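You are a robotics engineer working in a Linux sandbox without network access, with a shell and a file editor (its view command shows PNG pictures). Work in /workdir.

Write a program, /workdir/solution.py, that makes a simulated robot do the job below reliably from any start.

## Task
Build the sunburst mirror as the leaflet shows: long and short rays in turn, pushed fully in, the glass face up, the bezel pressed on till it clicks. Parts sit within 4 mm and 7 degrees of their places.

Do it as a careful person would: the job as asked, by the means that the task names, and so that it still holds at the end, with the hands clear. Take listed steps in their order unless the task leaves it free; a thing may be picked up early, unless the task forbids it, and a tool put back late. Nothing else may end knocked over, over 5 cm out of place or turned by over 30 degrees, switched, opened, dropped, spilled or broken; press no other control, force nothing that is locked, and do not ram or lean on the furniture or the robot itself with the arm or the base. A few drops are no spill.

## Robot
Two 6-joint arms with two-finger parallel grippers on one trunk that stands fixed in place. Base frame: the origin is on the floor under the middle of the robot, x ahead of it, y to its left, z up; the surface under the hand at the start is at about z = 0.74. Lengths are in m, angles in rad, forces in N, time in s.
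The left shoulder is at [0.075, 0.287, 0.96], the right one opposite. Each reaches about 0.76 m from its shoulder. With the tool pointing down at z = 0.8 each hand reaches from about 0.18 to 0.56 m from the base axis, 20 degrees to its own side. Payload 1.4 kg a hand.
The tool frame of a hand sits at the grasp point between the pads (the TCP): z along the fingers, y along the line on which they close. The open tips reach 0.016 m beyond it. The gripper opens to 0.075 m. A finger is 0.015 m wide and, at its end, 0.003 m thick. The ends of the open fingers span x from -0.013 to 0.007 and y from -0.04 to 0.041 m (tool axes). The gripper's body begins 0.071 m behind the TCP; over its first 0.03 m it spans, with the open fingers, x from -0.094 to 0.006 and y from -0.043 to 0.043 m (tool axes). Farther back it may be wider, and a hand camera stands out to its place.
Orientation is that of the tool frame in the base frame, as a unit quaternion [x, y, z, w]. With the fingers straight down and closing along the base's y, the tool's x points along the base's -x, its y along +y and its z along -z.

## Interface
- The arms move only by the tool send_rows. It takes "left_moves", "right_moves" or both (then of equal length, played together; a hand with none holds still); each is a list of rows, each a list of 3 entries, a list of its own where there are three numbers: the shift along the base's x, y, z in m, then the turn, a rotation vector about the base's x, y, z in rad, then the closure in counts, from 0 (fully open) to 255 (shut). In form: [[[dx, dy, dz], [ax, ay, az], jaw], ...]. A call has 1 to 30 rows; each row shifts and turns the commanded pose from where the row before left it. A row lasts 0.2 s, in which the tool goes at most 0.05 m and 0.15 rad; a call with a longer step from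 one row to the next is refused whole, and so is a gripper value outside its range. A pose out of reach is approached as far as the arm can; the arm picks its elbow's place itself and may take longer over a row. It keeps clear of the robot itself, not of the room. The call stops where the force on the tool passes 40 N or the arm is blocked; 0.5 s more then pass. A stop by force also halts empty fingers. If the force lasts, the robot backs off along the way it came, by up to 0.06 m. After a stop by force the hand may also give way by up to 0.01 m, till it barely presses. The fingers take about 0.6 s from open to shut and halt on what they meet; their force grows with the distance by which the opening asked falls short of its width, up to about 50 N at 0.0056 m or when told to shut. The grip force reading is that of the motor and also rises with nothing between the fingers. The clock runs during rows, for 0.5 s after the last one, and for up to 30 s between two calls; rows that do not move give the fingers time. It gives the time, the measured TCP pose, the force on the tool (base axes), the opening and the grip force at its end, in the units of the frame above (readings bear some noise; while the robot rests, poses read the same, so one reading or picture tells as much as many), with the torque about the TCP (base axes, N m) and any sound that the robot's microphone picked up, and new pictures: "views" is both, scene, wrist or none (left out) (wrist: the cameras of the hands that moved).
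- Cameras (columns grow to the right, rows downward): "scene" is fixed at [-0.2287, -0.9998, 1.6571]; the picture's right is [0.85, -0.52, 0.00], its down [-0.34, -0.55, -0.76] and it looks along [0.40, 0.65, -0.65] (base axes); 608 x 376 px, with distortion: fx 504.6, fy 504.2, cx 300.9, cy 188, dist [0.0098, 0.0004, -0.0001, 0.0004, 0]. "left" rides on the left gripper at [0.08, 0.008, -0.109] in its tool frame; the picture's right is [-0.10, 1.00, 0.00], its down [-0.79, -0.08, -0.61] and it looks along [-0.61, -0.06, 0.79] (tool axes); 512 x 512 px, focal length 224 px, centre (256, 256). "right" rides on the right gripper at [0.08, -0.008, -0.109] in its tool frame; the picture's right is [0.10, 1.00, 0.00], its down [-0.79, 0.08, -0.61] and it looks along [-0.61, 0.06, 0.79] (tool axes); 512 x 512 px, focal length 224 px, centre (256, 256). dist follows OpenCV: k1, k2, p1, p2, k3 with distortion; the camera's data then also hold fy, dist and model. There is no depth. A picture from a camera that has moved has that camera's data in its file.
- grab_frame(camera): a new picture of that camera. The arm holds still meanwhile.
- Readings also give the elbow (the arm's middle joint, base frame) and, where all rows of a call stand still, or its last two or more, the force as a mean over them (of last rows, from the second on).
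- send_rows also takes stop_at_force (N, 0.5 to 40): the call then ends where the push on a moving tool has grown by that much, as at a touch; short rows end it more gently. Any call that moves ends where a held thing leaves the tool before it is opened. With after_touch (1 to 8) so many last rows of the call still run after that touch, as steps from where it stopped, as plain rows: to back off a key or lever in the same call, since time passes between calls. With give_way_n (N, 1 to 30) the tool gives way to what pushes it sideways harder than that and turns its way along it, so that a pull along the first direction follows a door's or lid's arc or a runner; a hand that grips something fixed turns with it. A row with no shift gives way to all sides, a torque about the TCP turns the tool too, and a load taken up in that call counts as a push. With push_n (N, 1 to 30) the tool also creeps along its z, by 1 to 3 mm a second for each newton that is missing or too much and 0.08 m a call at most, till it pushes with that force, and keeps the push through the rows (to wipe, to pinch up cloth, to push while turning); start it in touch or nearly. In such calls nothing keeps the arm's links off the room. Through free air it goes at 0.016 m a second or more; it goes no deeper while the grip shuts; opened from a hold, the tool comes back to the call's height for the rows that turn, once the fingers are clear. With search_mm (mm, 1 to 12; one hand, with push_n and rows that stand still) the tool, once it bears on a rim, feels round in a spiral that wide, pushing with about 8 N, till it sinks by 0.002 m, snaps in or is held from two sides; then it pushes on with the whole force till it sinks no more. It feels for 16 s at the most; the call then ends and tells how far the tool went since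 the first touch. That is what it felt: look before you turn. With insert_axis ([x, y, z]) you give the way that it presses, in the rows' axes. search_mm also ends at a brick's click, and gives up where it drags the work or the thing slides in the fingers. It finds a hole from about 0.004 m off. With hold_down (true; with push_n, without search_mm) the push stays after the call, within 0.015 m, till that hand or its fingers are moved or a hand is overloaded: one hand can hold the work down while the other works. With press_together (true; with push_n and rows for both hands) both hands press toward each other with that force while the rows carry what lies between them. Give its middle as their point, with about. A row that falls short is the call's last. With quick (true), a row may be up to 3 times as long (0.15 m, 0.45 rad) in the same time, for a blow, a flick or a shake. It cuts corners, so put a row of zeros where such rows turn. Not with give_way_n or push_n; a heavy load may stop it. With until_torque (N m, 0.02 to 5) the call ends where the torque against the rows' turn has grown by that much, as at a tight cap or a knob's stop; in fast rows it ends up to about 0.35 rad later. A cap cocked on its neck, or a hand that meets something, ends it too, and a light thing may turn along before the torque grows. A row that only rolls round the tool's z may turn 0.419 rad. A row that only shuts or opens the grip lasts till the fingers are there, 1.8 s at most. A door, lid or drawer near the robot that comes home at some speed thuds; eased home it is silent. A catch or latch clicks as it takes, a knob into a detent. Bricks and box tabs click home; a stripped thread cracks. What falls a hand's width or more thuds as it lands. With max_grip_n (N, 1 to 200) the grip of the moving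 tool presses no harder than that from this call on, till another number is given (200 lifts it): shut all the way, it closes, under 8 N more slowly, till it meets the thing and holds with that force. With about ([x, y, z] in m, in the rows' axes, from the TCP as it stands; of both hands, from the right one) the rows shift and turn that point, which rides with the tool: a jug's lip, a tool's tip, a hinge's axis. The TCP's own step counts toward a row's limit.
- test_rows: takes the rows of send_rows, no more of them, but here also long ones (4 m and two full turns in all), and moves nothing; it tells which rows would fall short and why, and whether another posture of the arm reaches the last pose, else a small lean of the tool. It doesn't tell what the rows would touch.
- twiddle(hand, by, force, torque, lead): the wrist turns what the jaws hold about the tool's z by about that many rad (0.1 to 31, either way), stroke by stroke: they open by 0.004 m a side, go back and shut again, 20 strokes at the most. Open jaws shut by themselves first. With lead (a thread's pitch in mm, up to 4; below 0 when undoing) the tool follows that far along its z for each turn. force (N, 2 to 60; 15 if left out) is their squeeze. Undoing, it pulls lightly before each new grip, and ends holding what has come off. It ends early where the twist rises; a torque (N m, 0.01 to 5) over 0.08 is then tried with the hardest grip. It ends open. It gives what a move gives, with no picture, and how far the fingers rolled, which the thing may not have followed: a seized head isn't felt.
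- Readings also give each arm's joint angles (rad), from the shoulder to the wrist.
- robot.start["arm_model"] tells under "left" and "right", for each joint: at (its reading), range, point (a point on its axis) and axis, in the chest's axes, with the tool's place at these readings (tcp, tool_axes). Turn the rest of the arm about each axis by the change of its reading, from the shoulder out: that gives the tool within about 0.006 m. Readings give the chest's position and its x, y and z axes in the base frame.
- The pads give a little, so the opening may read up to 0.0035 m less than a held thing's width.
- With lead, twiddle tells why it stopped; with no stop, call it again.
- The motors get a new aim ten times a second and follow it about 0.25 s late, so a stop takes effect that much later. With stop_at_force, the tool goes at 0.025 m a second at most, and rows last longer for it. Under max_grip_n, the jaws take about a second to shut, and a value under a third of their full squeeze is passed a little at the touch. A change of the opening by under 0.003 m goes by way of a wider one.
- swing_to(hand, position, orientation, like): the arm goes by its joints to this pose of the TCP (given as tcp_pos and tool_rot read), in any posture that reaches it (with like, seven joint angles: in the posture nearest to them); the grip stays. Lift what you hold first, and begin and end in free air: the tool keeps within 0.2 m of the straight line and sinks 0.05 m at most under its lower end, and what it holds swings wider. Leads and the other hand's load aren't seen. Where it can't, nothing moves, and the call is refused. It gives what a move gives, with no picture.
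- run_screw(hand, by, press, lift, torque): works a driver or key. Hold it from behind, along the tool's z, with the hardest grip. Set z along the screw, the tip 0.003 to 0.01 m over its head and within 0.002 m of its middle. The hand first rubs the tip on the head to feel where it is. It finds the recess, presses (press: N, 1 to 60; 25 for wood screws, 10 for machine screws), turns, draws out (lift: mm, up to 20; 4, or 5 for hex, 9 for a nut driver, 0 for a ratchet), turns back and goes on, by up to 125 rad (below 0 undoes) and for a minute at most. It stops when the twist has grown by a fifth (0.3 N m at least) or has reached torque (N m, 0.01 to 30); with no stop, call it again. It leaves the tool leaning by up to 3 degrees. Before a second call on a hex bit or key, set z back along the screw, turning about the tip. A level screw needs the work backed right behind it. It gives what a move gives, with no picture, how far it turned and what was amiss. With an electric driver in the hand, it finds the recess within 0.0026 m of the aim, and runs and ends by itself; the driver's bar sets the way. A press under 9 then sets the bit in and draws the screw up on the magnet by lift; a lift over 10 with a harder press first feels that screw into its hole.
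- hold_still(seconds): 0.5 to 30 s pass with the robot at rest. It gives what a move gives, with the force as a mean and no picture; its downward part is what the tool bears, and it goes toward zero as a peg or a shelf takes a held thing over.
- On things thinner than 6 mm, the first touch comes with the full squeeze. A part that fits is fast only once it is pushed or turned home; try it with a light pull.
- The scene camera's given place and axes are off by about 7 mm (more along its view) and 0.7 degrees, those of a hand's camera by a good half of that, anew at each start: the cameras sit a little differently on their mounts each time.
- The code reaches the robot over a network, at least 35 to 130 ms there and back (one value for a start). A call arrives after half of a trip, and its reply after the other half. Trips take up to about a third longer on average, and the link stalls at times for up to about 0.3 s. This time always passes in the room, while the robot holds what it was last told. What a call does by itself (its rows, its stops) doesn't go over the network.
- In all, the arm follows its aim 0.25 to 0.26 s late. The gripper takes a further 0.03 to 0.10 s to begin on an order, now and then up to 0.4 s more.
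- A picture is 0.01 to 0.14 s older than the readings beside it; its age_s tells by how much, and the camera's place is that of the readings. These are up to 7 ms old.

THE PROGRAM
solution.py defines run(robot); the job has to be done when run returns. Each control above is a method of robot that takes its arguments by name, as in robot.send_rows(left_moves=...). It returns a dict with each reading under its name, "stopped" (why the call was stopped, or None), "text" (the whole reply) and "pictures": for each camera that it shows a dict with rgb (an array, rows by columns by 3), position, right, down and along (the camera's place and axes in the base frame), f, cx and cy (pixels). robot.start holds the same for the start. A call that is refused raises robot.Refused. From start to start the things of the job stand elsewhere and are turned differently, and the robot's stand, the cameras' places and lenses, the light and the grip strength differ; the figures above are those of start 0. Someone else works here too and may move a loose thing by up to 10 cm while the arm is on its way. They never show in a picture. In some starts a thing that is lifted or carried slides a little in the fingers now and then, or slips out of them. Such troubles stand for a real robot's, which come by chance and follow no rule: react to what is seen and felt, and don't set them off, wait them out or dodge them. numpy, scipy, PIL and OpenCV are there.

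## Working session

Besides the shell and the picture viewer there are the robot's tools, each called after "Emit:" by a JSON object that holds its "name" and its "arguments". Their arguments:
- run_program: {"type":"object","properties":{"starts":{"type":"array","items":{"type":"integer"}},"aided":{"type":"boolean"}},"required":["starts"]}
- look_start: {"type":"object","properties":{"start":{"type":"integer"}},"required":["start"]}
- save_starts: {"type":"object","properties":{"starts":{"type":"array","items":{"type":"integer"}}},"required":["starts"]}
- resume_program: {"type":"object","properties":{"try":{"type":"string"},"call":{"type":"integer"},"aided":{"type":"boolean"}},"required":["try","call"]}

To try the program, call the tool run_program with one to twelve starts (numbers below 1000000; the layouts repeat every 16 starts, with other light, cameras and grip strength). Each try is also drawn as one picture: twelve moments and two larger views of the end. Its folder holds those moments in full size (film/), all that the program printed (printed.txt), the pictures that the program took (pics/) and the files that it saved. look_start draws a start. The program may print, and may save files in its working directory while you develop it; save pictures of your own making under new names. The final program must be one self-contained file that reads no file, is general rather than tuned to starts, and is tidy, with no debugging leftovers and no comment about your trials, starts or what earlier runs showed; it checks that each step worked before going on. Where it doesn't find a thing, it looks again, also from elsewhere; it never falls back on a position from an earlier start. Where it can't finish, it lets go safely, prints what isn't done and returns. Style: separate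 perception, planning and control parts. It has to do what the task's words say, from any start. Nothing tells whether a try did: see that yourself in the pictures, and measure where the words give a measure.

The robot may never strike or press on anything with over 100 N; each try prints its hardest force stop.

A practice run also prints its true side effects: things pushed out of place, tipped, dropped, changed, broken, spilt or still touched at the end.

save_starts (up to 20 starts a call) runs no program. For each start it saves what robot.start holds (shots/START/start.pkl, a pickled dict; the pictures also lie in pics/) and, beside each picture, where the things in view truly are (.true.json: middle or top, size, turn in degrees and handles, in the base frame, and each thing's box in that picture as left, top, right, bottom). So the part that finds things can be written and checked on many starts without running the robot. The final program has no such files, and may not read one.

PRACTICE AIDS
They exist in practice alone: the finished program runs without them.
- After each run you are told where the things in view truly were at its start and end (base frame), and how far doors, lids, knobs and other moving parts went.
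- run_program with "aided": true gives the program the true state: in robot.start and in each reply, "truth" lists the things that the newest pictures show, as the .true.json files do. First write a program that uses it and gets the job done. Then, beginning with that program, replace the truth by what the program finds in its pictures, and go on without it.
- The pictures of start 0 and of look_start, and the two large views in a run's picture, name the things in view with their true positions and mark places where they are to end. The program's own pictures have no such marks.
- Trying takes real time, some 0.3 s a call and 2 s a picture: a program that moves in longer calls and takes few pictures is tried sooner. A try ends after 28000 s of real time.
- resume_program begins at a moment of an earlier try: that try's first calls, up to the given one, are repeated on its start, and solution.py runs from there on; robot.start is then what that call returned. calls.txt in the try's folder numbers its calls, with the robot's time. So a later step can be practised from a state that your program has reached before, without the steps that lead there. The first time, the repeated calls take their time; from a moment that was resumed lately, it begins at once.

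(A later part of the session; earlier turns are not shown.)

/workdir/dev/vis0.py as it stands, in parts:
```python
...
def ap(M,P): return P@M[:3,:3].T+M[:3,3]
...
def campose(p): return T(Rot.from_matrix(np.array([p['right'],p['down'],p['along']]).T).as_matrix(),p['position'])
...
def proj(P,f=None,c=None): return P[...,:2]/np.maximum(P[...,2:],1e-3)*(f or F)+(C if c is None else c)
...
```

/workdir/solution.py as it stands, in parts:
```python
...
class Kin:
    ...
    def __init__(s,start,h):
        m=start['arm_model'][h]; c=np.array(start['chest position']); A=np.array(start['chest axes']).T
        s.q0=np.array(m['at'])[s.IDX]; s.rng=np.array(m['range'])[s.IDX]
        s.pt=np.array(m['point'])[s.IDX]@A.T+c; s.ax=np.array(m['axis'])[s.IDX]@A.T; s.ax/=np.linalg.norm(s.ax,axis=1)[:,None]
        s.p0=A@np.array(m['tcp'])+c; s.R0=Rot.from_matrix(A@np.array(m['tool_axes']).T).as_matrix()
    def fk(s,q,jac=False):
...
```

```bash
cd /workdir && cat > dev/a7.py <<'E'
import pickle,sys
sys.path.insert(0,'/workdir/dev')
from vis0 import *
ims=[];P=[]
for s in range(32):
    d=pickle.load(open(f'shots/{s}/start.pkl','rb'))
    P.append(d['left_tcp_pos']+d['right_tcp_pos'])
    ims.append(cv2.resize(d['pictures']['left' if s<16 else 'right']['rgb'][:400,:,::-1],(240,188),interpolation=cv2.INTER_AREA))
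print(np.min(P,0),np.max(P,0))
cv2.imwrite('dev/m.jpg',np.vstack([np.hstack(ims[i:i+8]) for i in range(0,32,8)]))
out=[]
for s in (0,2,7,10):
    p=pickle.load(open(f'shots/{s}/start.pkl','rb'))['pictures']['scene'];im=np.ascontiguousarray((255*(p['rgb'][...,::-1]/255)**.55).astype(np.uint8))
    Ti=np.linalg.inv(campose(p))
    c=np.array([[x,y,z] for x in(-.1,.14) for y in(-.4,.4) for z in(.84,.89)])
    u=proj(ap(Ti,c),p['f'],np.array([p['cx'],p['cy']]))
    for i in range(8):
        for b in(1,2,4):
            if not i&b: cv2.line(im,tuple(u[i].astype(int)),tuple(u[i|b].astype(int)),(0,0,255))
    out.append(im)
cv2.imwrite('dev/m2.jpg',np.vstack([np.hstack(out[:2]),np.hstack(out[2:])]))
E
python3 dev/a7.py
```

```text
[ 0.2541  0.0244  0.9565  0.2492 -0.447   0.9559] [ 0.3666  0.4495  1.018   0.3657 -0.0377  1.0241]
```

View /workdir/dev/m.jpg

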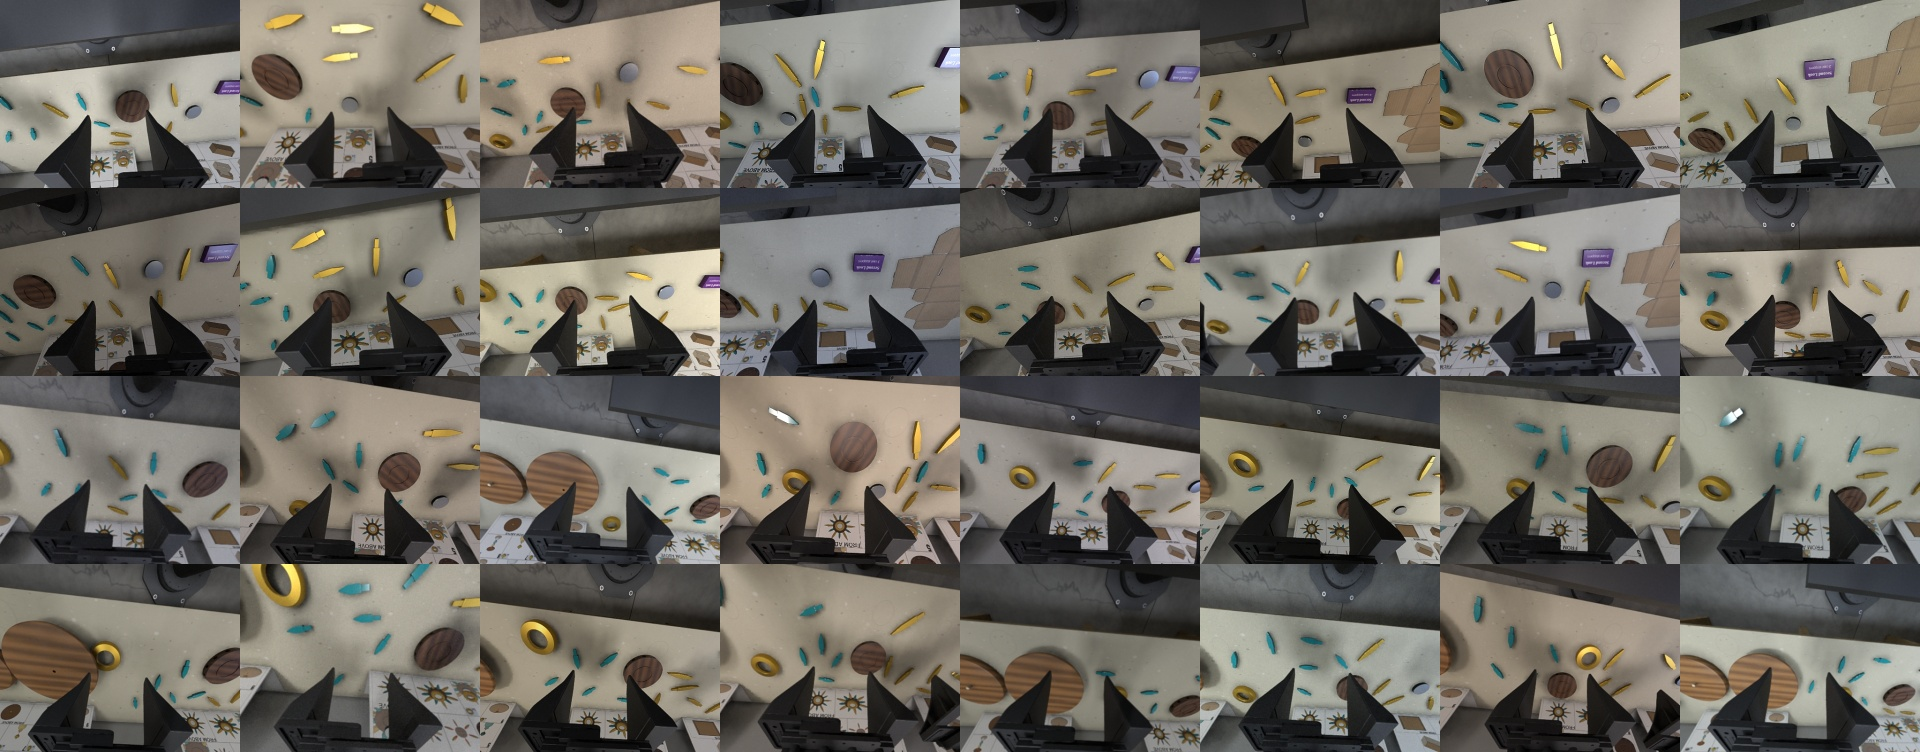

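View /workdir/dev/m2.jpg

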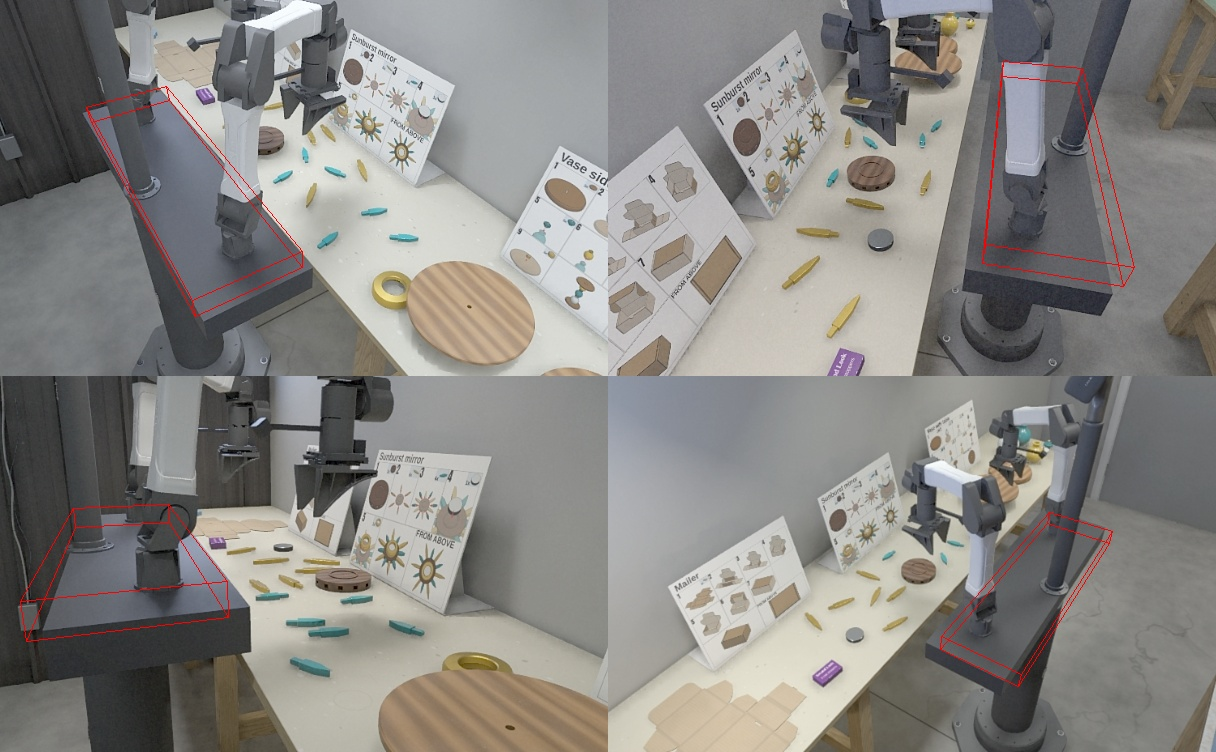

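```bash
cd /workdir && mkdir -p src && cat > src/p0_base.py <<'E'
"""Builds the sunburst mirror: six long rays, six short rays, the glass, the bezel."""
from dataclasses import dataclass, field

import cv2
import numpy as np
from scipy import ndimage
from scipy.optimize import least_squares, nnls
from scipy.spatial.transform import Rotation

# ======================================================================================
# Geometry of the parts and of the robot
# ======================================================================================
# Poses are 4 x 4 matrices in the base frame. The frame of a hand lies between the ends of
# its fingers: x points away from the hand's camera and z points up the fingers.
# The frame of a ray lies at the middle of its shoulder, with x towards its point.
# The frame of a round part lies at the middle of its underside.

TABLE_Z = 0.74
SIDES = {"left": 1, "right": -1}

HUB_RADIUS, HUB_TOP = 0.064, 0.022
SOCKETS, SOCKET_Z = 12, 0.011
SOCKET_STEP = 2 * np.pi / SOCKETS
BLADE = {"long": 0.0782, "short": 0.0502}
TENON, RAY_WIDTH, RAY_THICKNESS = 0.0208, 0.017, 0.012
MIRROR_RADIUS, MIRROR_TOP = 0.029, 0.014
BEZEL_RADIUS, BEZEL_BORE, BEZEL_TOP = 0.047, 0.024, 0.025

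FULL_OPENING = 0.075
ROW_SECONDS = 0.2


class Failure(Exception):
    """A step did not work."""


def pose(position=(0, 0, 0), turn=(0, 0, 0)):
    """The pose with this position and rotation vector."""
    matrix = np.eye(4)
    matrix[:3, :3] = cv2.Rodrigues(np.asarray(turn, float))[0]
    matrix[:3, 3] = position
    return matrix


def level_pose(xy, height, yaw):
    """The upright pose at a height above the table."""
    return pose((xy[0], xy[1], TABLE_Z + height), (0, 0, yaw))


def inverse(matrix):
    return np.linalg.inv(matrix)


def transform(matrix, points):
    return np.asarray(points) @ matrix[:3, :3].T + matrix[:3, 3]


def raised(matrix, height):
    return pose((0, 0, height)) @ matrix


def twist_between(start, end):
    """Shift and rotation vector, in base axes, that lead from one pose to another."""
    turn = Rotation.from_matrix(end[..., :3, :3] @ np.swapaxes(start[..., :3, :3], -1, -2))
    return np.concatenate([end[..., :3, 3] - start[..., :3, 3], turn.as_rotvec()], axis=-1)


def twisted(start, twist):
    end = pose(turn=twist[3:]) @ start
    end[:3, 3] = start[:3, 3] + twist[:3]
    return end


def yaw_of(matrix):
    return np.arctan2(matrix[1, 0] - matrix[0, 1], matrix[0, 0] + matrix[1, 1])


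def heading(angle):
    return np.array([np.cos(angle), np.sin(angle)])


def wrap(angle, period=2 * np.pi):
    return (angle + period / 2) % period - period / 2


def length(vector):
    return np.linalg.norm(vector, axis=-1)


HAND_IN_TOOL = pose((-0.002, 0, 0.016), (0, np.pi, 0))
WRIST_IN_HAND = np.array([0.042, 0.0, 0.0])


class Chain:
    """The kinematics of one arm, with the errors that calibration finds in its joints."""

    JOINTS = [0, 1, 3, 4, 5, 6]
    MARGINS = np.array([0.1, 0.1, 0.45, 0.09, 0.1, 0.08])
    ERROR_SPREAD = np.array([0.025, 0.035, 0.035, 0.04, 0.025, 0.025, 0.02, 0.02, 0.02])

    def __init__(self, start, side):
        model = start["arm_model"][side]
        chest, chest_axes = np.array(start["chest position"]), np.array(start["chest axes"])
        self.sign = SIDES[side]
        self.zero = np.array(model["at"])[self.JOINTS]
        self.low, self.high = np.array(model["range"])[self.JOINTS].T
        self.points = np.array(model["point"])[self.JOINTS] @ chest_axes + chest
        axes = np.array(model["axis"])[self.JOINTS] @ chest_axes
        self.axes = axes / length(axes)[:, None]
        self.skews = np.cross(np.eye(3), self.axes[:, None])
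        tool_turn = Rotation.from_matrix((np.array(model["tool_axes"]) @ chest_axes).T)
        self.hand = pose(model["tcp"] @ chest_axes + chest, tool_turn.as_rotvec()) @ HAND_IN_TOOL
        self.shoulder = self.points[0, :2]
        self.errors = np.zeros(len(self.ERROR_SPREAD))

    def nominal(self, angles):
        """Hand pose and Jacobian of the faultless arm, for one or many sets of angles."""
        change = (angles - self.zero)[..., None, None]
        turns = np.eye(3) + np.sin(change) * self.skews + (1 - np.cos(change)) * (self.skews @ self.skews)
        steps = np.zeros(angles.shape + (4, 4))
        steps[..., :3, :3], steps[..., 3, 3] = turns, 1
        steps[..., :3, 3] = self.points - (turns @ self.points[..., None])[..., 0]
        for joint in range(1, 6):
            steps[..., joint, :, :] = steps[..., joint - 1, :, :] @ steps[..., joint, :, :]
        hand = steps[..., 5, :, :] @ self.hand
        axes = (steps[..., :3, :3] @ self.axes[..., None])[..., 0]
        points = (steps[..., :3, :3] @ self.points[..., None])[..., 0] + steps[..., :3, 3]
        columns = np.concatenate([np.cross(axes, hand[..., None, :3, 3] - points), axes], axis=-1)
        return hand, np.swapaxes(columns, -1, -2)

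    def _offsets(self, angles):
        """How far the links stand from the motors' readings: fixed errors plus sag."""
        offsets = np.broadcast_to(self.errors[:6], angles.shape).copy()
        offsets[..., 1:4] += self.errors[6:] * np.sin(np.cumsum(angles[..., 1:4], axis=-1))
        return offsets

    def forward(self, angles):
        return self.nominal(angles + self._offsets(angles))[0]

    def jacobian(self, angles):
        return self.nominal(angles + self._offsets(angles))[1]

    def solve(self, hands):
        """Motor angles for one or many hand poses, and the room (rad) left to the limits."""
        wrist = hands[..., :2, 3] + hands[..., :2, :3] @ (WRIST_IN_HAND + (0, 0, 0.18)) - self.shoulder
        azimuth = np.arctan2(wrist[..., 1], wrist[..., 0])
        yaw = np.arctan2(-hands[..., 0, 1], hands[..., 1, 1])
        angles = np.zeros(azimuth.shape + (6,)) + (0, 0.7, 1.6, 0.85, np.pi / 2, 0)
        angles[..., 0], angles[..., 5] = -self.sign * azimuth, self.sign * wrap(yaw - azimuth)
        for _ in range(16):
            reached, jacobian = self.nominal(angles + self._offsets(angles))
            miss = twist_between(reached, hands)
            if np.abs(miss).max() < 1e-5:
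                break
            across = np.swapaxes(jacobian, -1, -2)
            step = np.linalg.solve(across @ jacobian + 1e-5 * np.eye(6), across @ miss[..., None])[..., 0]
            angles = angles + step / np.maximum(1, np.abs(step).max(axis=-1, keepdims=True) / 0.4)
        room = np.minimum(angles - self.low - self.MARGINS, self.high - np.minimum(self.MARGINS, 0.1) - angles)
        return angles, np.where(np.abs(miss).max(axis=-1) < 1e-3, room.min(axis=-1), -1.0)
E
cat > src/p3_control.py <<'E'


# ======================================================================================
# Control
# ======================================================================================

class Arm:
    """Drives one arm in joint space. Friction makes each joint stop short of its aim, so the
    aim leads the goal by an amount that is learnt for each joint and direction."""

    WRIST_LAG = np.array([0, 0, 0, 0.2, 0.2, 0.2])
    STIFFNESS = np.array([80.0, 80.0, 80.0, 10.0, 10.0, 10.0])

    def __init__(self, robot, side):
        self.robot, self.side, self.sign = robot, side, SIDES[side]
        self.chain = Chain(robot.start, side)
        self.leads = np.array([[-0.007, -0.024, -0.019, -0.011, -0.012, -0.012],
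                               [0.006, 0.020, 0.011, 0.013, 0.012, 0.012]])
        self.aim, self.goal = self.chain.zero.copy(), self.chain.zero.copy()
        self.direction = np.zeros(6)
        self.opening = FULL_OPENING
        self._read(robot.start)

    def _read(self, reply):
        self.reply = reply
        self.angles = np.array(reply[self.side + "_joint angles"])[Chain.JOINTS]
        self.width = reply[self.side + "_grip_width"]
        self.force = np.array(reply.get(self.side + "_mean force", reply[self.side + "_contact_force"]))

    @property
    def hand(self):
        return self.chain.forward(self.angles)

    def _tool(self, angles):
        return self.chain.nominal(angles)[0] @ inverse(HAND_IN_TOOL)

    def _lead(self):
        return self.leads.mean(axis=0) + self.direction * (self.leads[1] - self.leads[0]) / 2

    def _send(self, aims, look=False, **options):
        """Sends the motors through these aims, one row each unless a step is too long."""
        jaw = float(np.clip(255 * (1 - self.opening / FULL_OPENING), 0, 255))
        rows = []
        for aim in np.clip(aims, self.chain.low + 0.04, self.chain.high - 0.04):
            step = twist_between(self._tool(self.aim), self._tool(aim))
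            count = int(max(length(step[:3]) / 0.049, length(step[3:]) / 0.148)) + 1
            rows += [[(step[:3] / count).tolist(), (step[3:] / count).tolist(), jaw]] * count
            self.aim = aim
        for first in range(0, len(rows), 30):
            views = {"views": "wrist"} if look and first + 30 >= len(rows) else {}
            self._read(self.robot.send_rows(**{self.side + "_moves": rows[first:first + 30]}, **views, **options))
            trouble = self.reply["stopped"] or next((key for key in self.reply if "out of reach" in key), None)
            if trouble:
                self._rest_here()
                raise Failure(f"the {self.side} arm stopped: {trouble}")

    def _rest_here(self):
        """A stop leaves the aim unknown; this sets it to where the arm is."""
        self.aim = np.clip(self.angles, self.chain.low + 0.05, self.chain.high - 0.05)
        self.goal, self.direction = self.aim.copy(), np.zeros(6)
        tool = self._tool(self.aim)
        try:
            self._read(self.robot.swing_to(hand=self.side, position=tool[:3, 3].tolist(),
                                           orientation=Rotation.from_matrix(tool[:3, :3]).as_quat().tolist(),
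                                           like=self.reply[self.side + "_joint angles"]))
        except self.robot.Refused:
            pass

    def follow(self, path, force=(0, 0, 0), dwell=1, look=False, learn=True, **options):
        """Moves through joint goals, one per row, pushing with this force (N) at the fingertips."""
        aims, start = [], self.goal
        for goal in path:
            change = goal - self.goal
            self.direction = np.clip(self.direction + change / 0.0015, -1, 1)
            self.goal = goal
            rest = goal + self._lead() + self.chain.jacobian(goal)[:3].T @ force / self.STIFFNESS
            aims.append(rest + self.WRIST_LAG * change / ROW_SECONDS)
        self._send(aims + [rest] * max(dwell, 1), look, **options)
        if learn and not np.any(force):
            slid = (np.abs(self.direction) == 1) & (np.abs(self.goal - start) > 0.02)
            for joint in np.flatnonzero(slid):
                shortfall = np.clip(self.goal[joint] - self.angles[joint], -0.008, 0.008)
                self.leads[int(self.direction[joint] > 0), joint] += 0.4 * shortfall

    def move(self, *hands, speed=0.2, **options):
        """Takes the hand along straight lines through these poses."""
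        path, angles = [], self.goal
        for hand in hands:
            leg = straight_path(self.chain, angles, hand, speed)
            if leg is None:
                raise Failure(f"the {self.side} arm cannot reach {hand[:3, 3].round(3)}")
            path.extend(leg)
            angles = leg[-1]
        self.follow(path, **options)
E
cat > src/p2_planning.py <<'E'


# ======================================================================================
# Planning
# ======================================================================================

def straight_path(chain, start, hand, speed):
    """Joint goals, one per row, that take the wrist straight to a hand pose; None if out of reach."""
    end, room = chain.solve(hand)
    if room < -0.03:
        return None
    first = chain.forward(start)
    distance = max(length(hand[:3, 3] - first[:3, 3]), 0.3 * np.abs(end - start)[4:].max())
    shares = np.linspace(0, 1, int(distance / (speed * ROW_SECONDS)) + 2)[1:, None]
    blend = start + shares * (end - start)
    hands = chain.forward(blend)
    wrists = (1 - shares) * transform(first, WRIST_IN_HAND) + shares * transform(hand, WRIST_IN_HAND)
    hands[:, :3, 3] = wrists - hands[:, :3, :3] @ WRIST_IN_HAND
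    path, room = chain.solve(hands)
    return np.where(room[:, None] > -0.03, path, blend)
E
cat > dev/t_survey.py <<'E'

import pickle
def run(robot):
    arms={s:Arm(robot,s) for s in SIDES}; log=[]
    def P(a,x,y,h,yaw,pitch): return level_pose((x,a.sign*y),h,a.sign*np.radians(yaw))@pose(turn=(0,-np.radians(pitch),0))
    for a in arms.values(): a.move(P(a,.27,.36,.17,0,0))
    for a in arms.values():
        for v in ((.28,.14,.18,-15,0),(.39,.10,.17,-25,20),(.38,.16,.15,-95,5),(.39,.38,.17,10,20),(.37,.36,.16,85,5)):
            a.move(P(a,*v),look=True,dwell=3); log.append((a.side,a.reply))
        a.move(P(a,.27,.36,.17,0,0))
    pickle.dump((robot.start,log),open('survey.pkl','wb'))
E
cat src/p0_base.py src/p2_planning.py src/p3_control.py dev/t_survey.py > solution.py; python3 -c "
import solution as S,pickle,numpy as np,time
d=pickle.load(open('shots/0/start.pkl','rb'))
class R:
    start=d
    def send_rows(s,**k): print(len(list(k.values())[0]),end=' '); return d
t=time.time();S.run(R());print(time.time()-t)"; rm survey.pkl
```

```text
9 7 9 7 14 22 14 14 9 7 14 22 14 14 0.06152606010437012
```

Emit:
{"name": "run_program", "arguments": {"starts": [0,1,2,3,4,5,6,7,8,9,10,11], "aided": true}}

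```text
start 0: the program ran to its end; ended at 43 s after 14 calls; force stops 0; side effects: none; picture: runs/009_start0/film.png
truly, at the start (base frame, m): mirror hub middle [0.374, 0.16, 0.752], turned -14.0 degrees; long gold ray middle [0.571, 0.092, 0.746], turned -98.0 degrees; short teal ray middle [0.444, 0.03, 0.746], turned 65.0 degrees; long gold ray middle [0.544, -0.121, 0.746], turned -114.0 degrees; short teal ray middle [0.46, -0.28, 0.746], turned -21.0 degrees; long gold ray middle [0.358, -0.133, 0.746], turned -138.0 degrees; short teal ray middle [0.471, -0.086, 0.746], turned 113.0 degrees; long gold ray middle [0.347, 0.318, 0.746], turned -159.0 degrees; short teal ray middle [0.334, -0.025, 0.746], turned 10.0 degrees; long gold ray middle [0.515, 0.107, 0.746], turned 71.0 degrees; short teal ray middle [0.299, -0.299, 0.746], turned 12.0 degrees; long gold ray middle [0.517, 0.325, 0.746], turned 172.0 degrees; short teal ray middle [0.461, -0.394, 0.746], turned -38.0 degrees; round mirror middle [0.427, 0.41, 0.747], turned -8.0 degrees; gold bezel middle [0.331, -0.506, 0.752], turned -23.0 degrees; leaflet middle [0.678, -0.047, 0.887], turned -89.0 degrees
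truly, at the end (base frame, m): mirror hub middle [0.374, 0.16, 0.752], turned -14.0 degrees; long gold ray middle [0.571, 0.092, 0.746], turned -98.0 degrees; short teal ray middle [0.444, 0.03, 0.746], turned 65.0 degrees; short teal ray middle [0.46, -0.28, 0.746], turned -21.0 degrees; long gold ray middle [0.358, -0.133, 0.746], turned -138.0 degrees; short teal ray middle [0.471, -0.086, 0.746], turned 113.0 degrees; long gold ray middle [0.347, 0.318, 0.746], turned -159.0 degrees; short teal ray middle [0.334, -0.025, 0.746], turned 10.0 degrees; long gold ray middle [0.515, 0.107, 0.746], turned 71.0 degrees; short teal ray middle [0.299, -0.299, 0.746], turned 12.0 degrees; long gold ray middle [0.517, 0.325, 0.746], turned 172.0 degrees; short teal ray middle [0.461, -0.394, 0.746], turned -38.0 degrees; round mirror middle [0.427, 0.41, 0.747], turned -8.0 degrees; gold bezel middle [0.331, -0.506, 0.752], turned -23.0 degrees; stopper pack middle [0.335, 0.51, 0.75], turned -95.0 degrees; oak table top middle [0.4, -0.65, 0.796], turned -90.0 degrees

start 1: the program ran to its end; ended at 43 s after 14 calls; force stops 0; side effects: none; picture: runs/009_start1/film.png
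truly, at the start (base frame, m): mirror hub middle [0.365, 0.022, 0.752], turned 61.0 degrees; long gold ray middle [0.363, 0.47, 0.746], turned 130.0 degrees; short teal ray middle [0.436, -0.127, 0.746], turned 54.0 degrees; long gold ray middle [0.32, 0.217, 0.746], turned -87.0 degrees; short teal ray middle [0.379, -0.203, 0.746], turned -154.0 degrees; long gold ray middle [0.266, 0.256, 0.746], turned 87.0 degrees; short teal ray middle [0.326, -0.11, 0.746], turned 5.0 degrees; long gold ray middle [0.427, 0.575, 0.746], turned -153.0 degrees; short teal ray middle [0.286, -0.306, 0.746], turned 125.0 degrees; long gold ray middle [0.242, 0.101, 0.746], turned 97.0 degrees; short teal ray middle [0.25, -0.209, 0.746], turned -59.0 degrees; long gold ray middle [0.258, 0.453, 0.746], turned 68.0 degrees; short teal ray middle [0.506, 0.059, 0.746], turned -28.0 degrees; round mirror middle [0.465, 0.226, 0.747], turned -114.0 degrees; gold bezel middle [0.569, -0.325, 0.752], turned 33.0 degrees; leaflet middle [0.632, 0.099, 0.887], turned -91.0 degrees
truly, at the end (base frame, m): mirror hub middle [0.365, 0.022, 0.752], turned 61.0 degrees; long gold ray middle [0.363, 0.47, 0.746], turned 130.0 degrees; short teal ray middle [0.436, -0.127, 0.746], turned 54.0 degrees; long gold ray middle [0.32, 0.217, 0.746], turned -87.0 degrees; short teal ray middle [0.379, -0.203, 0.746], turned -154.0 degrees; long gold ray middle [0.266, 0.256, 0.746], turned 87.0 degrees; short teal ray middle [0.326, -0.11, 0.746], turned 5.0 degrees; long gold ray middle [0.427, 0.575, 0.746], turned -153.0 degrees; short teal ray middle [0.286, -0.306, 0.746], turned 125.0 degrees; short teal ray middle [0.25, -0.209, 0.746], turned -59.0 degrees; long gold ray middle [0.258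, 0.453, 0.746], turned 68.0 degrees; short teal ray middle [0.506, 0.059, 0.746], turned -28.0 degrees; round mirror middle [0.465, 0.226, 0.747], turned -114.0 degrees; gold bezel middle [0.569, -0.325, 0.752], turned 33.0 degrees; oak table top middle [0.35, -0.55, 0.796], turned -90.0 degrees; stopper pack middle [0.285, 0.61, 0.75], turned -95.0 degrees

start 2: the program ran to its end; ended at 43 s after 14 calls; force stops 0; side effects: none; picture: runs/009_start2/film.png
truly, at the start (base frame, m): mirror hub middle [0.44, 0.08, 0.752], turned -90.0 degrees; long gold ray middle [0.37, 0.499, 0.746], turned -107.0 degrees; short teal ray middle [0.309, -0.199, 0.746], turned -107.0 degrees; long gold ray middle [0.291, 0.082, 0.746], turned -93.0 degrees; short teal ray middle [0.486, -0.064, 0.746], turned -39.0 degrees; long gold ray middle [0.423, 0.196, 0.746], turned 175.0 degrees; short teal ray middle [0.337, -0.108, 0.746], turned -80.0 degrees; long gold ray middle [0.489, 0.422, 0.746], turned -114.0 degrees; short teal ray middle [0.551, -0.171, 0.746], turned 146.0 degrees; long gold ray middle [0.5, 0.311, 0.746], turned 5.0 degrees; short teal ray middle [0.534, 0.116, 0.746], turned -92.0 degrees; long gold ray middle [0.557, -0.076, 0.746], turned -76.0 degrees; short teal ray middle [0.442, -0.206, 0.746], turned -129.0 degrees; round mirror middle [0.354, 0.303, 0.747], turned 21.0 degrees; gold bezel middle [0.606, -0.332, 0.752], turned -33.0 degrees; leaflet middle [0.679, 0.08, 0.887], turned -90.0 degrees
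truly, at the end (base frame, m): mirror hub middle [0.44, 0.08, 0.752], turned -90.0 degrees; long gold ray middle [0.37, 0.499, 0.746], turned -107.0 degrees; short teal ray middle [0.309, -0.199, 0.746], turned -107.0 degrees; long gold ray middle [0.291, 0.082, 0.746], turned -93.0 degrees; short teal ray middle [0.486, -0.064, 0.746], turned -39.0 degrees; long gold ray middle [0.423, 0.196, 0.746], turned 175.0 degrees; short teal ray middle [0.337, -0.108, 0.746], turned -80.0 degrees; long gold ray middle [0.489, 0.422, 0.746], turned -114.0 degrees; short teal ray middle [0.551, -0.171, 0.746], turned 146.0 degrees; long gold ray middle [0.5, 0.311, 0.746], turned 5.0 degrees; short teal ray middle [0.534, 0.116, 0.746], turned -92.0 degrees; long gold ray middle [0.557, -0.076, 0.746], turned -76.0 degrees; round mirror middle [0.354, 0.303, 0.747], turned 21.0 degrees; gold bezel middle [0.606, -0.332, 0.752], turned -33.0 degrees; oak table top middle [0.4, -0.55, 0.796], turned -90.0 degrees; stopper pack middle [0.335, 0.61, 0.75], turned -95.0 degrees

start 3: the program ran to its end; ended at 44 s after 14 calls; force stops 0; side effects: none; picture: runs/009_start3/film.png
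truly, at the start (base frame, m): mirror hub middle [0.312, -0.063, 0.752], turned -25.0 degrees; long gold ray middle [0.266, 0.198, 0.746], turned -25.0 degrees; short teal ray middle [0.248, -0.241, 0.746], turned 68.0 degrees; long gold ray middle [0.404, 0.114, 0.746], turned -5.0 degrees; short teal ray middle [0.373, -0.344, 0.746], turned -7.0 degrees; long gold ray middle [0.42, 0.27, 0.746], turned 85.0 degrees; short teal ray middle [0.49, -0.111, 0.746], turned -26.0 degrees; long gold ray middle [0.491, 0.178, 0.746], turned -8.0 degrees; short teal ray middle [0.587, -0.268, 0.746], turned 56.0 degrees; long gold ray middle [0.371, 0.461, 0.746], turned 107.0 degrees; short teal ray middle [0.474, -0.367, 0.746], turned -38.0 degrees; long gold ray middle [0.285, 0.107, 0.746], turned -156.0 degrees; short teal ray middle [0.37, 0.166, 0.746], turned -176.0 degrees; round mirror middle [0.449, 0.041, 0.747], turned -71.0 degrees; gold bezel middle [0.429, -0.242, 0.752], turned -83.0 degrees; stopper pack middle [0.285, 0.56, 0.75], turned -95.0 degrees
truly, at the end (base frame, m): mirror hub middle [0.312, -0.063, 0.752], turned -25.0 degrees; long gold ray middle [0.266, 0.198, 0.746], turned -25.0 degrees; short teal ray middle [0.248, -0.241, 0.746], turned 68.0 degrees; long gold ray middle [0.404, 0.114, 0.746], turned -5.0 degrees; short teal ray middle [0.373, -0.344, 0.746], turned -7.0 degrees; long gold ray middle [0.42, 0.27, 0.746], turned 85.0 degrees; short teal ray middle [0.49, -0.111, 0.746], turned -26.0 degrees; long gold ray middle [0.491, 0.178, 0.746], turned -8.0 degrees; short teal ray middle [0.587, -0.268, 0.746], turned 56.0 degrees; long gold ray middle [0.371, 0.461, 0.746], turned 107.0 degrees; short teal ray middle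 [0.474, -0.367, 0.746], turned -38.0 degrees; short teal ray middle [0.37, 0.166, 0.746], turned -176.0 degrees; round mirror middle [0.449, 0.041, 0.747], turned -71.0 degrees; gold bezel middle [0.429, -0.242, 0.752], turned -83.0 degrees; stopper pack middle [0.285, 0.56, 0.75], turned -95.0 degrees; oak table top middle [0.35, -0.6, 0.796], turned -90.0 degrees

start 4: the program ran to its end; ended at 43 s after 14 calls; force stops 0; side effects: none; picture: runs/009_start4/film.png
truly, at the start (base frame, m): mirror hub middle [0.475, 0.134, 0.752], turned -1.0 degrees; long gold ray middle [0.378, 0.235, 0.746], turned 93.0 degrees; short teal ray middle [0.459, -0.001, 0.746], turned -27.0 degrees; long gold ray middle [0.469, 0.469, 0.746], turned -37.0 degrees; short teal ray middle [0.585, -0.223, 0.746], turned 90.0 degrees; long gold ray middle [0.317, 0.301, 0.746], turned -84.0 degrees; short teal ray middle [0.532, -0.154, 0.746], turned 129.0 degrees; long gold ray middle [0.337, 0.051, 0.746], turned -26.0 degrees; short teal ray middle [0.562, -0.01, 0.746], turned 69.0 degrees; long gold ray middle [0.518, 0.316, 0.746], turned 100.0 degrees; short teal ray middle [0.309, -0.045, 0.746], turned -79.0 degrees; long gold ray middle [0.572, 0.293, 0.746], turned 105.0 degrees; short teal ray middle [0.322, -0.39, 0.746], turned -20.0 degrees; round mirror middle [0.348, 0.459, 0.747], turned 129.0 degrees; gold bezel middle [0.393, -0.266, 0.752], turned 102.0 degrees; leaflet middle [0.676, 0.022, 0.887], turned -89.0 degrees
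truly, at the end (base frame, m): mirror hub middle [0.475, 0.134, 0.752], turned -1.0 degrees; long gold ray middle [0.378, 0.235, 0.746], turned 93.0 degrees; short teal ray middle [0.459, -0.001, 0.746], turned -27.0 degrees; long gold ray middle [0.469, 0.469, 0.746], turned -37.0 degrees; short teal ray middle [0.585, -0.223, 0.746], turned 90.0 degrees; long gold ray middle [0.317, 0.301, 0.746], turned -84.0 degrees; short teal ray middle [0.532, -0.154, 0.746], turned 129.0 degrees; long gold ray middle [0.337, 0.051, 0.746], turned -26.0 degrees; long gold ray middle [0.518, 0.316, 0.746], turned 100.0 degrees; short teal ray middle [0.309, -0.045, 0.746], turned -79.0 degrees; long gold ray middle [0.572, 0.293, 0.746], turned 105.0 degrees; short teal ray middle [0.322, -0.39, 0.746], turned -20.0 degrees; round mirror middle [0.348, 0.459, 0.747], turned 129.0 degrees; gold bezel middle [0.393, -0.266, 0.752], turned 102.0 degrees; stopper pack middle [0.335, 0.56, 0.75], turned -95.0 degrees; oak table top middle [0.4, -0.6, 0.796], turned -90.0 degrees

start 5: the program ran to its end; ended at 42 s after 14 calls; force stops 0; side effects: none; picture: runs/009_start5/film.png
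truly, at the start (base frame, m): mirror hub middle [0.53, 0.081, 0.752], turned -1.0 degrees; long gold ray middle [0.31, 0.406, 0.746], turned -86.0 degrees; short teal ray middle [0.435, -0.029, 0.746], turned -171.0 degrees; long gold ray middle [0.295, 0.305, 0.746], turned 10.0 degrees; short teal ray middle [0.381, 0.041, 0.746], turned -119.0 degrees; long gold ray middle [0.48, 0.212, 0.746], turned -51.0 degrees; short teal ray middle [0.59, -0.305, 0.746], turned -179.0 degrees; long gold ray middle [0.41, 0.374, 0.746], turned -78.0 degrees; short teal ray middle [0.413, -0.115, 0.746], turned -9.0 degrees; long gold ray middle [0.52, -0.138, 0.746], turned -64.0 degrees; short teal ray middle [0.458, -0.351, 0.746], turned 112.0 degrees; long gold ray middle [0.301, 0.082, 0.746], turned -52.0 degrees; short teal ray middle [0.682, -0.286, 0.746], turned 165.0 degrees; round mirror middle [0.519, 0.345, 0.747], turned -86.0 degrees; gold bezel middle [0.353, -0.362, 0.752], turned -153.0 degrees; stopper pack middle [0.335, 0.56, 0.75], turned -95.0 degrees
truly, at the end (base frame, m): mirror hub middle [0.53, 0.081, 0.752], turned -1.0 degrees; long gold ray middle [0.31, 0.406, 0.746], turned -86.0 degrees; short teal ray middle [0.435, -0.029, 0.746], turned -171.0 degrees; long gold ray middle [0.295, 0.305, 0.746], turned 10.0 degrees; short teal ray middle [0.381, 0.041, 0.746], turned -119.0 degrees; long gold ray middle [0.48, 0.212, 0.746], turned -51.0 degrees; short teal ray middle [0.59, -0.305, 0.746], turned -179.0 degrees; long gold ray middle [0.41, 0.374, 0.746], turned -78.0 degrees; short teal ray middle [0.413, -0.115, 0.746], turned -9.0 degrees; long gold ray middle [0.52, -0.138, 0.746], turned -64.0 degrees; short teal ray middle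 [0.458, -0.351, 0.746], turned 112.0 degrees; long gold ray middle [0.301, 0.082, 0.746], turned -52.0 degrees; short teal ray middle [0.682, -0.286, 0.746], turned 165.0 degrees; round mirror middle [0.519, 0.345, 0.747], turned -86.0 degrees; gold bezel middle [0.353, -0.362, 0.752], turned -153.0 degrees; stopper pack middle [0.335, 0.56, 0.75], turned -95.0 degrees

start 6: the program ran to its end; ended at 44 s after 14 calls; force stops 0; side effects: none; picture: runs/009_start6/film.png
truly, at the start (base frame, m): mirror hub middle [0.317, 0.079, 0.752], turned -179.0 degrees; long gold ray middle [0.33, 0.374, 0.746], turned 47.0 degrees; short teal ray middle [0.232, -0.157, 0.746], turned -97.0 degrees; long gold ray middle [0.446, 0.141, 0.746], turned 87.0 degrees; short teal ray middle [0.409, 0.028, 0.746], turned 86.0 degrees; long gold ray middle [0.266, 0.218, 0.746], turned 9.0 degrees; short teal ray middle [0.255, -0.06, 0.746], turned 13.0 degrees; long gold ray middle [0.436, 0.283, 0.746], turned -122.0 degrees; short teal ray middle [0.453, -0.061, 0.746], turned 50.0 degrees; long gold ray middle [0.396, 0.499, 0.746], turned 130.0 degrees; short teal ray middle [0.312, -0.13, 0.746], turned -27.0 degrees; long gold ray middle [0.508, 0.044, 0.746], turned 66.0 degrees; short teal ray middle [0.594, -0.209, 0.746], turned 76.0 degrees; round mirror middle [0.45, 0.382, 0.747], turned 165.0 degrees; gold bezel middle [0.436, -0.213, 0.752], turned -106.0 degrees; leaflet middle [0.629, 0.08, 0.887], turned -90.0 degrees
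truly, at the end (base frame, m): mirror hub middle [0.317, 0.079, 0.752], turned -179.0 degrees; long gold ray middle [0.33, 0.374, 0.746], turned 47.0 degrees; short teal ray middle [0.232, -0.157, 0.746], turned -97.0 degrees; long gold ray middle [0.446, 0.141, 0.746], turned 87.0 degrees; short teal ray middle [0.409, 0.028, 0.746], turned 86.0 degrees; long gold ray middle [0.266, 0.218, 0.746], turned 9.0 degrees; short teal ray middle [0.255, -0.06, 0.746], turned 13.0 degrees; long gold ray middle [0.436, 0.283, 0.746], turned -122.0 degrees; short teal ray middle [0.453, -0.061, 0.746], turned 50.0 degrees; long gold ray middle [0.396, 0.499, 0.746], turned 130.0 degrees; short teal ray middle [0.312, -0.13, 0.746], turned -27.0 degrees; long gold ray middle [0.508, 0.044, 0.746], turned 66.0 degrees; short teal ray middle [0.594, -0.209, 0.746], turned 76.0 degrees; round mirror middle [0.45, 0.382, 0.747], turned 165.0 degrees; gold bezel middle [0.436, -0.213, 0.752], turned -106.0 degrees; oak table top middle [0.35, -0.55, 0.796], turned -90.0 degrees
truly, parts that move: brown mailer right inner wall turns from 90 (shut) to 0 (open) degrees: -0 at the start, -0 to -0 on the way, -0 at the end

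start 7: the program ran to its end; ended at 41 s after 14 calls; force stops 0; side effects: none; picture: runs/009_start7/film.png
truly, at the start (base frame, m): mirror hub middle [0.481, -0.029, 0.752], turned 180.0 degrees; long gold ray middle [0.367, 0.013, 0.746], turned 103.0 degrees; short teal ray middle [0.297, -0.078, 0.746], turned 177.0 degrees; long gold ray middle [0.292, 0.0, 0.746], turned -81.0 degrees; short teal ray middle [0.311, -0.24, 0.746], turned -19.0 degrees; long gold ray middle [0.382, 0.213, 0.746], turned -179.0 degrees; short teal ray middle [0.256, -0.407, 0.746], turned -58.0 degrees; long gold ray middle [0.334, 0.355, 0.746], turned -159.0 degrees; short teal ray middle [0.454, -0.156, 0.746], turned -2.0 degrees; long gold ray middle [0.455, 0.084, 0.746], turned -14.0 degrees; short teal ray middle [0.333, -0.296, 0.746], turned -11.0 degrees; long gold ray middle [0.504, 0.159, 0.746], turned -37.0 degrees; short teal ray middle [0.467, -0.323, 0.746], turned 114.0 degrees; round mirror middle [0.46, 0.349, 0.747], turned 73.0 degrees; gold bezel middle [0.465, -0.513, 0.752], turned 124.0 degrees; stopper pack middle [0.285, 0.46, 0.75], turned -95.0 degrees
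truly, at the end (base frame, m): mirror hub middle [0.481, -0.029, 0.752], turned 180.0 degrees; long gold ray middle [0.367, 0.013, 0.746], turned 103.0 degrees; short teal ray middle [0.297, -0.078, 0.746], turned 177.0 degrees; long gold ray middle [0.292, 0.0, 0.746], turned -81.0 degrees; short teal ray middle [0.311, -0.24, 0.746], turned -19.0 degrees; long gold ray middle [0.382, 0.213, 0.746], turned -179.0 degrees; short teal ray middle [0.256, -0.407, 0.746], turned -58.0 degrees; long gold ray middle [0.334, 0.355, 0.746], turned -159.0 degrees; short teal ray middle [0.454, -0.156, 0.746], turned -2.0 degrees; long gold ray middle [0.455, 0.084, 0.746], turned -14.0 degrees; short teal ray middle [0.333, -0.296, 0.746], turned -11.0 degrees; long gold ray middle [0.504, 0.159, 0.746], turned -37.0 degrees; short teal ray middle [0.467, -0.323, 0.746], turned 114.0 degrees; round mirror middle [0.46, 0.349, 0.747], turned 73.0 degrees; gold bezel middle [0.465, -0.513, 0.752], turned 124.0 degrees; stopper pack middle [0.285, 0.46, 0.75], turned -95.0 degrees

start 8: the program ran to its end; ended at 41 s after 14 calls; force stops 0; side effects: none; picture: runs/009_start8/film.png
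truly, at the start (base frame, m): mirror hub middle [0.37, -0.005, 0.752], turned -88.0 degrees; long gold ray middle [0.494, 0.269, 0.746], turned -157.0 degrees; short teal ray middle [0.507, -0.026, 0.746], turned 127.0 degrees; long gold ray middle [0.358, 0.521, 0.746], turned 176.0 degrees; short teal ray middle [0.392, -0.133, 0.746], turned 11.0 degrees; long gold ray middle [0.541, 0.076, 0.746], turned -119.0 degrees; short teal ray middle [0.307, 0.186, 0.746], turned -154.0 degrees; long gold ray middle [0.491, 0.153, 0.746], turned 5.0 degrees; short teal ray middle [0.457, -0.21, 0.746], turned -176.0 degrees; long gold ray middle [0.486, 0.45, 0.746], turned 7.0 degrees; short teal ray middle [0.579, -0.274, 0.746], turned 14.0 degrees; long gold ray middle [0.357, 0.28, 0.746], turned 17.0 degrees; short teal ray middle [0.532, -0.119, 0.746], turned -144.0 degrees; round mirror middle [0.355, 0.42, 0.747], turned -180.0 degrees; gold bezel middle [0.367, -0.407, 0.752], turned 118.0 degrees; oak table top middle [0.4, -0.55, 0.796], turned -90.0 degrees
truly, at the end (base frame, m): mirror hub middle [0.37, -0.005, 0.752], turned -88.0 degrees; long gold ray middle [0.494, 0.269, 0.746], turned -157.0 degrees; short teal ray middle [0.507, -0.026, 0.746], turned 127.0 degrees; long gold ray middle [0.358, 0.521, 0.746], turned 176.0 degrees; short teal ray middle [0.392, -0.133, 0.746], turned 11.0 degrees; long gold ray middle [0.541, 0.076, 0.746], turned -119.0 degrees; short teal ray middle [0.307, 0.186, 0.746], turned -154.0 degrees; long gold ray middle [0.491, 0.153, 0.746], turned 5.0 degrees; short teal ray middle [0.457, -0.21, 0.746], turned -176.0 degrees; long gold ray middle [0.486, 0.45, 0.746], turned 7.0 degrees; short teal ray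 middle [0.579, -0.274, 0.746], turned 14.0 degrees; long gold ray middle [0.357, 0.28, 0.746], turned 17.0 degrees; round mirror middle [0.355, 0.42, 0.747], turned -180.0 degrees; gold bezel middle [0.367, -0.407, 0.752], turned 118.0 degrees; oak table top middle [0.4, -0.55, 0.796], turned -90.0 degrees; stopper pack middle [0.335, 0.61, 0.75], turned -95.0 degrees
truly, parts that move: brown mailer right inner wall turns from 90 (shut) to 0 (open) degrees: -0 at the start, -0 to -0 on the way, -0 at the end

start 9: the program ran to its end; ended at 44 s after 14 calls; force stops 0; side effects: none; picture: runs/009_start9/film.png
truly, at the start (base frame, m): mirror hub middle [0.397, -0.019, 0.752], turned 14.0 degrees; long gold ray middle [0.276, 0.002, 0.746], turned 98.0 degrees; short teal ray middle [0.376, -0.425, 0.746], turned -76.0 degrees; long gold ray middle [0.193, -0.026, 0.746], turned -76.0 degrees; short teal ray middle [0.24, -0.15, 0.746], turned 143.0 degrees; long gold ray middle [0.199, 0.335, 0.746], turned 27.0 degrees; short teal ray middle [0.28, -0.28, 0.746], turned -79.0 degrees; long gold ray middle [0.432, 0.451, 0.746], turned 33.0 degrees; short teal ray middle [0.397, -0.191, 0.746], turned -27.0 degrees; long gold ray middle [0.26, 0.145, 0.746], turned -5.0 degrees; short teal ray middle [0.546, -0.328, 0.746], turned 144.0 degrees; long gold ray middle [0.422, 0.204, 0.746], turned 124.0 degrees; short teal ray middle [0.333, -0.244, 0.746], turned -82.0 degrees; round mirror middle [0.333, 0.261, 0.747], turned -172.0 degrees; gold bezel middle [0.281, -0.436, 0.752], turned -118.0 degrees; leaflet middle [0.559, -0.005, 0.887], turned -92.0 degrees
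truly, at the end (base frame, m): mirror hub middle [0.397, -0.019, 0.752], turned 14.0 degrees; long gold ray middle [0.276, 0.002, 0.746], turned 98.0 degrees; short teal ray middle [0.376, -0.425, 0.746], turned -76.0 degrees; long gold ray middle [0.193, -0.026, 0.746], turned -76.0 degrees; short teal ray middle [0.24, -0.15, 0.746], turned 143.0 degrees; long gold ray middle [0.199, 0.335, 0.746], turned 27.0 degrees; short teal ray middle [0.28, -0.28, 0.746], turned -79.0 degrees; long gold ray middle [0.432, 0.451, 0.746], turned 33.0 degrees; short teal ray middle [0.397, -0.191, 0.746], turned -27.0 degrees; long gold ray middle [0.26, 0.145, 0.746], turned -5.0 degrees; short teal ray middle [0.546, -0.328, 0.746], turned 144.0 degrees; long gold ray middle [0.422, 0.204, 0.746], turned 124.0 degrees; short teal ray middle [0.333, -0.244, 0.746], turned -82.0 degrees; round mirror middle [0.333, 0.261, 0.747], turned -172.0 degrees; gold bezel middle [0.281, -0.436, 0.752], turned -118.0 degrees; stopper pack middle [0.235, 0.51, 0.75], turned -95.0 degrees

start 10: the program ran to its end; ended at 42 s after 14 calls; force stops 0; side effects: none; picture: runs/009_start10/film.png
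truly, at the start (base frame, m): mirror hub middle [0.426, 0.065, 0.752], turned 14.0 degrees; long gold ray middle [0.423, 0.208, 0.746], turned -96.0 degrees; short teal ray middle [0.508, -0.265, 0.746], turned 127.0 degrees; long gold ray middle [0.341, 0.33, 0.746], turned -109.0 degrees; short teal ray middle [0.575, 0.043, 0.746], turned 84.0 degrees; long gold ray middle [0.548, 0.354, 0.746], turned -114.0 degrees; short teal ray middle [0.391, -0.059, 0.746], turned 138.0 degrees; long gold ray middle [0.566, 0.184, 0.746], turned -174.0 degrees; short teal ray middle [0.402, -0.165, 0.746], turned 9.0 degrees; long gold ray middle [0.476, 0.259, 0.746], turned 108.0 degrees; short teal ray middle [0.59, -0.24, 0.746], turned 85.0 degrees; long gold ray middle [0.568, 0.471, 0.746], turned 164.0 degrees; short teal ray middle [0.543, -0.12, 0.746], turned -46.0 degrees; round mirror middle [0.418, 0.444, 0.747], turned 118.0 degrees; gold bezel middle [0.346, -0.268, 0.752], turned 93.0 degrees; oak table top middle [0.45, -0.55, 0.796], turned -90.0 degrees
truly, at the end (base frame, m): mirror hub middle [0.426, 0.065, 0.752], turned 14.0 degrees; long gold ray middle [0.423, 0.208, 0.746], turned -96.0 degrees; short teal ray middle [0.508, -0.265, 0.746], turned 127.0 degrees; long gold ray middle [0.341, 0.33, 0.746], turned -109.0 degrees; short teal ray middle [0.575, 0.043, 0.746], turned 84.0 degrees; long gold ray middle [0.548, 0.354, 0.746], turned -114.0 degrees; short teal ray middle [0.391, -0.059, 0.746], turned 138.0 degrees; long gold ray middle [0.566, 0.184, 0.746], turned -174.0 degrees; short teal ray middle [0.402, -0.165, 0.746], turned 9.0 degrees; long gold ray middle [0.476, 0.259, 0.746], turned 108.0 degrees; short teal ray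 middle [0.59, -0.24, 0.746], turned 85.0 degrees; long gold ray middle [0.568, 0.471, 0.746], turned 164.0 degrees; short teal ray middle [0.543, -0.12, 0.746], turned -46.0 degrees; round mirror middle [0.418, 0.444, 0.747], turned 118.0 degrees; gold bezel middle [0.346, -0.268, 0.752], turned 93.0 degrees; oak table top middle [0.45, -0.55, 0.796], turned -90.0 degrees
truly, parts that move: brown mailer right inner wall turns from 90 (shut) to 0 (open) degrees: -0 at the start, -0 to -0 on the way, -0 at the end

start 11: the program ran to its end; ended at 41 s after 14 calls; force stops 0; side effects: none; picture: runs/009_start11/film.png
truly, at the start (base frame, m): mirror hub middle [0.39, -0.02, 0.752], turned -90.0 degrees; long gold ray middle [0.437, 0.288, 0.746], turned -176.0 degrees; short teal ray middle [0.505, -0.172, 0.746], turned 83.0 degrees; long gold ray middle [0.266, 0.07, 0.746], turned -48.0 degrees; short teal ray middle [0.408, -0.136, 0.746], turned -29.0 degrees; long gold ray middle [0.439, 0.405, 0.746], turned 67.0 degrees; short teal ray middle [0.407, -0.26, 0.746], turned -170.0 degrees; long gold ray middle [0.421, 0.074, 0.746], turned 6.0 degrees; short teal ray middle [0.354, -0.193, 0.746], turned -178.0 degrees; long gold ray middle [0.459, 0.16, 0.746], turned -23.0 degrees; short teal ray middle [0.242, -0.456, 0.746], turned 154.0 degrees; long gold ray middle [0.531, 0.31, 0.746], turned 78.0 degrees; short teal ray middle [0.26, -0.221, 0.746], turned -66.0 degrees; round mirror middle [0.322, 0.369, 0.747], turned 120.0 degrees; gold bezel middle [0.454, -0.407, 0.752], turned 146.0 degrees; stopper pack middle [0.285, 0.51, 0.75], turned -95.0 degrees
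truly, at the end (base frame, m): mirror hub middle [0.39, -0.02, 0.752], turned -90.0 degrees; long gold ray middle [0.437, 0.288, 0.746], turned -176.0 degrees; short teal ray middle [0.505, -0.172, 0.746], turned 83.0 degrees; long gold ray middle [0.266, 0.07, 0.746], turned -48.0 degrees; short teal ray middle [0.408, -0.136, 0.746], turned -29.0 degrees; long gold ray middle [0.439, 0.405, 0.746], turned 67.0 degrees; short teal ray middle [0.407, -0.26, 0.746], turned -170.0 degrees; long gold ray middle [0.421, 0.074, 0.746], turned 6.0 degrees; short teal ray middle [0.354, -0.193, 0.746], turned -178.0 degrees; long gold ray middle [0.459, 0.16, 0.746], turned -23.0 degrees; short teal ray middle [0.242, -0.456, 0.746], turned 154.0 degrees; long gold ray middle [0.531, 0.31, 0.746], turned 78.0 degrees; short teal ray middle [0.26, -0.221, 0.746], turned -66.0 degrees; round mirror middle [0.322, 0.369, 0.747], turned 120.0 degrees; gold bezel middle [0.454, -0.407, 0.752], turned 146.0 degrees; stopper pack middle [0.285, 0.51, 0.75], turned -95.0 degrees
```

```bash
cd /workdir; df -h . | tail -1; du -sh runs
```

```text
/dev/vda        252G  1.9G   80G   3% /
386M	runs
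```

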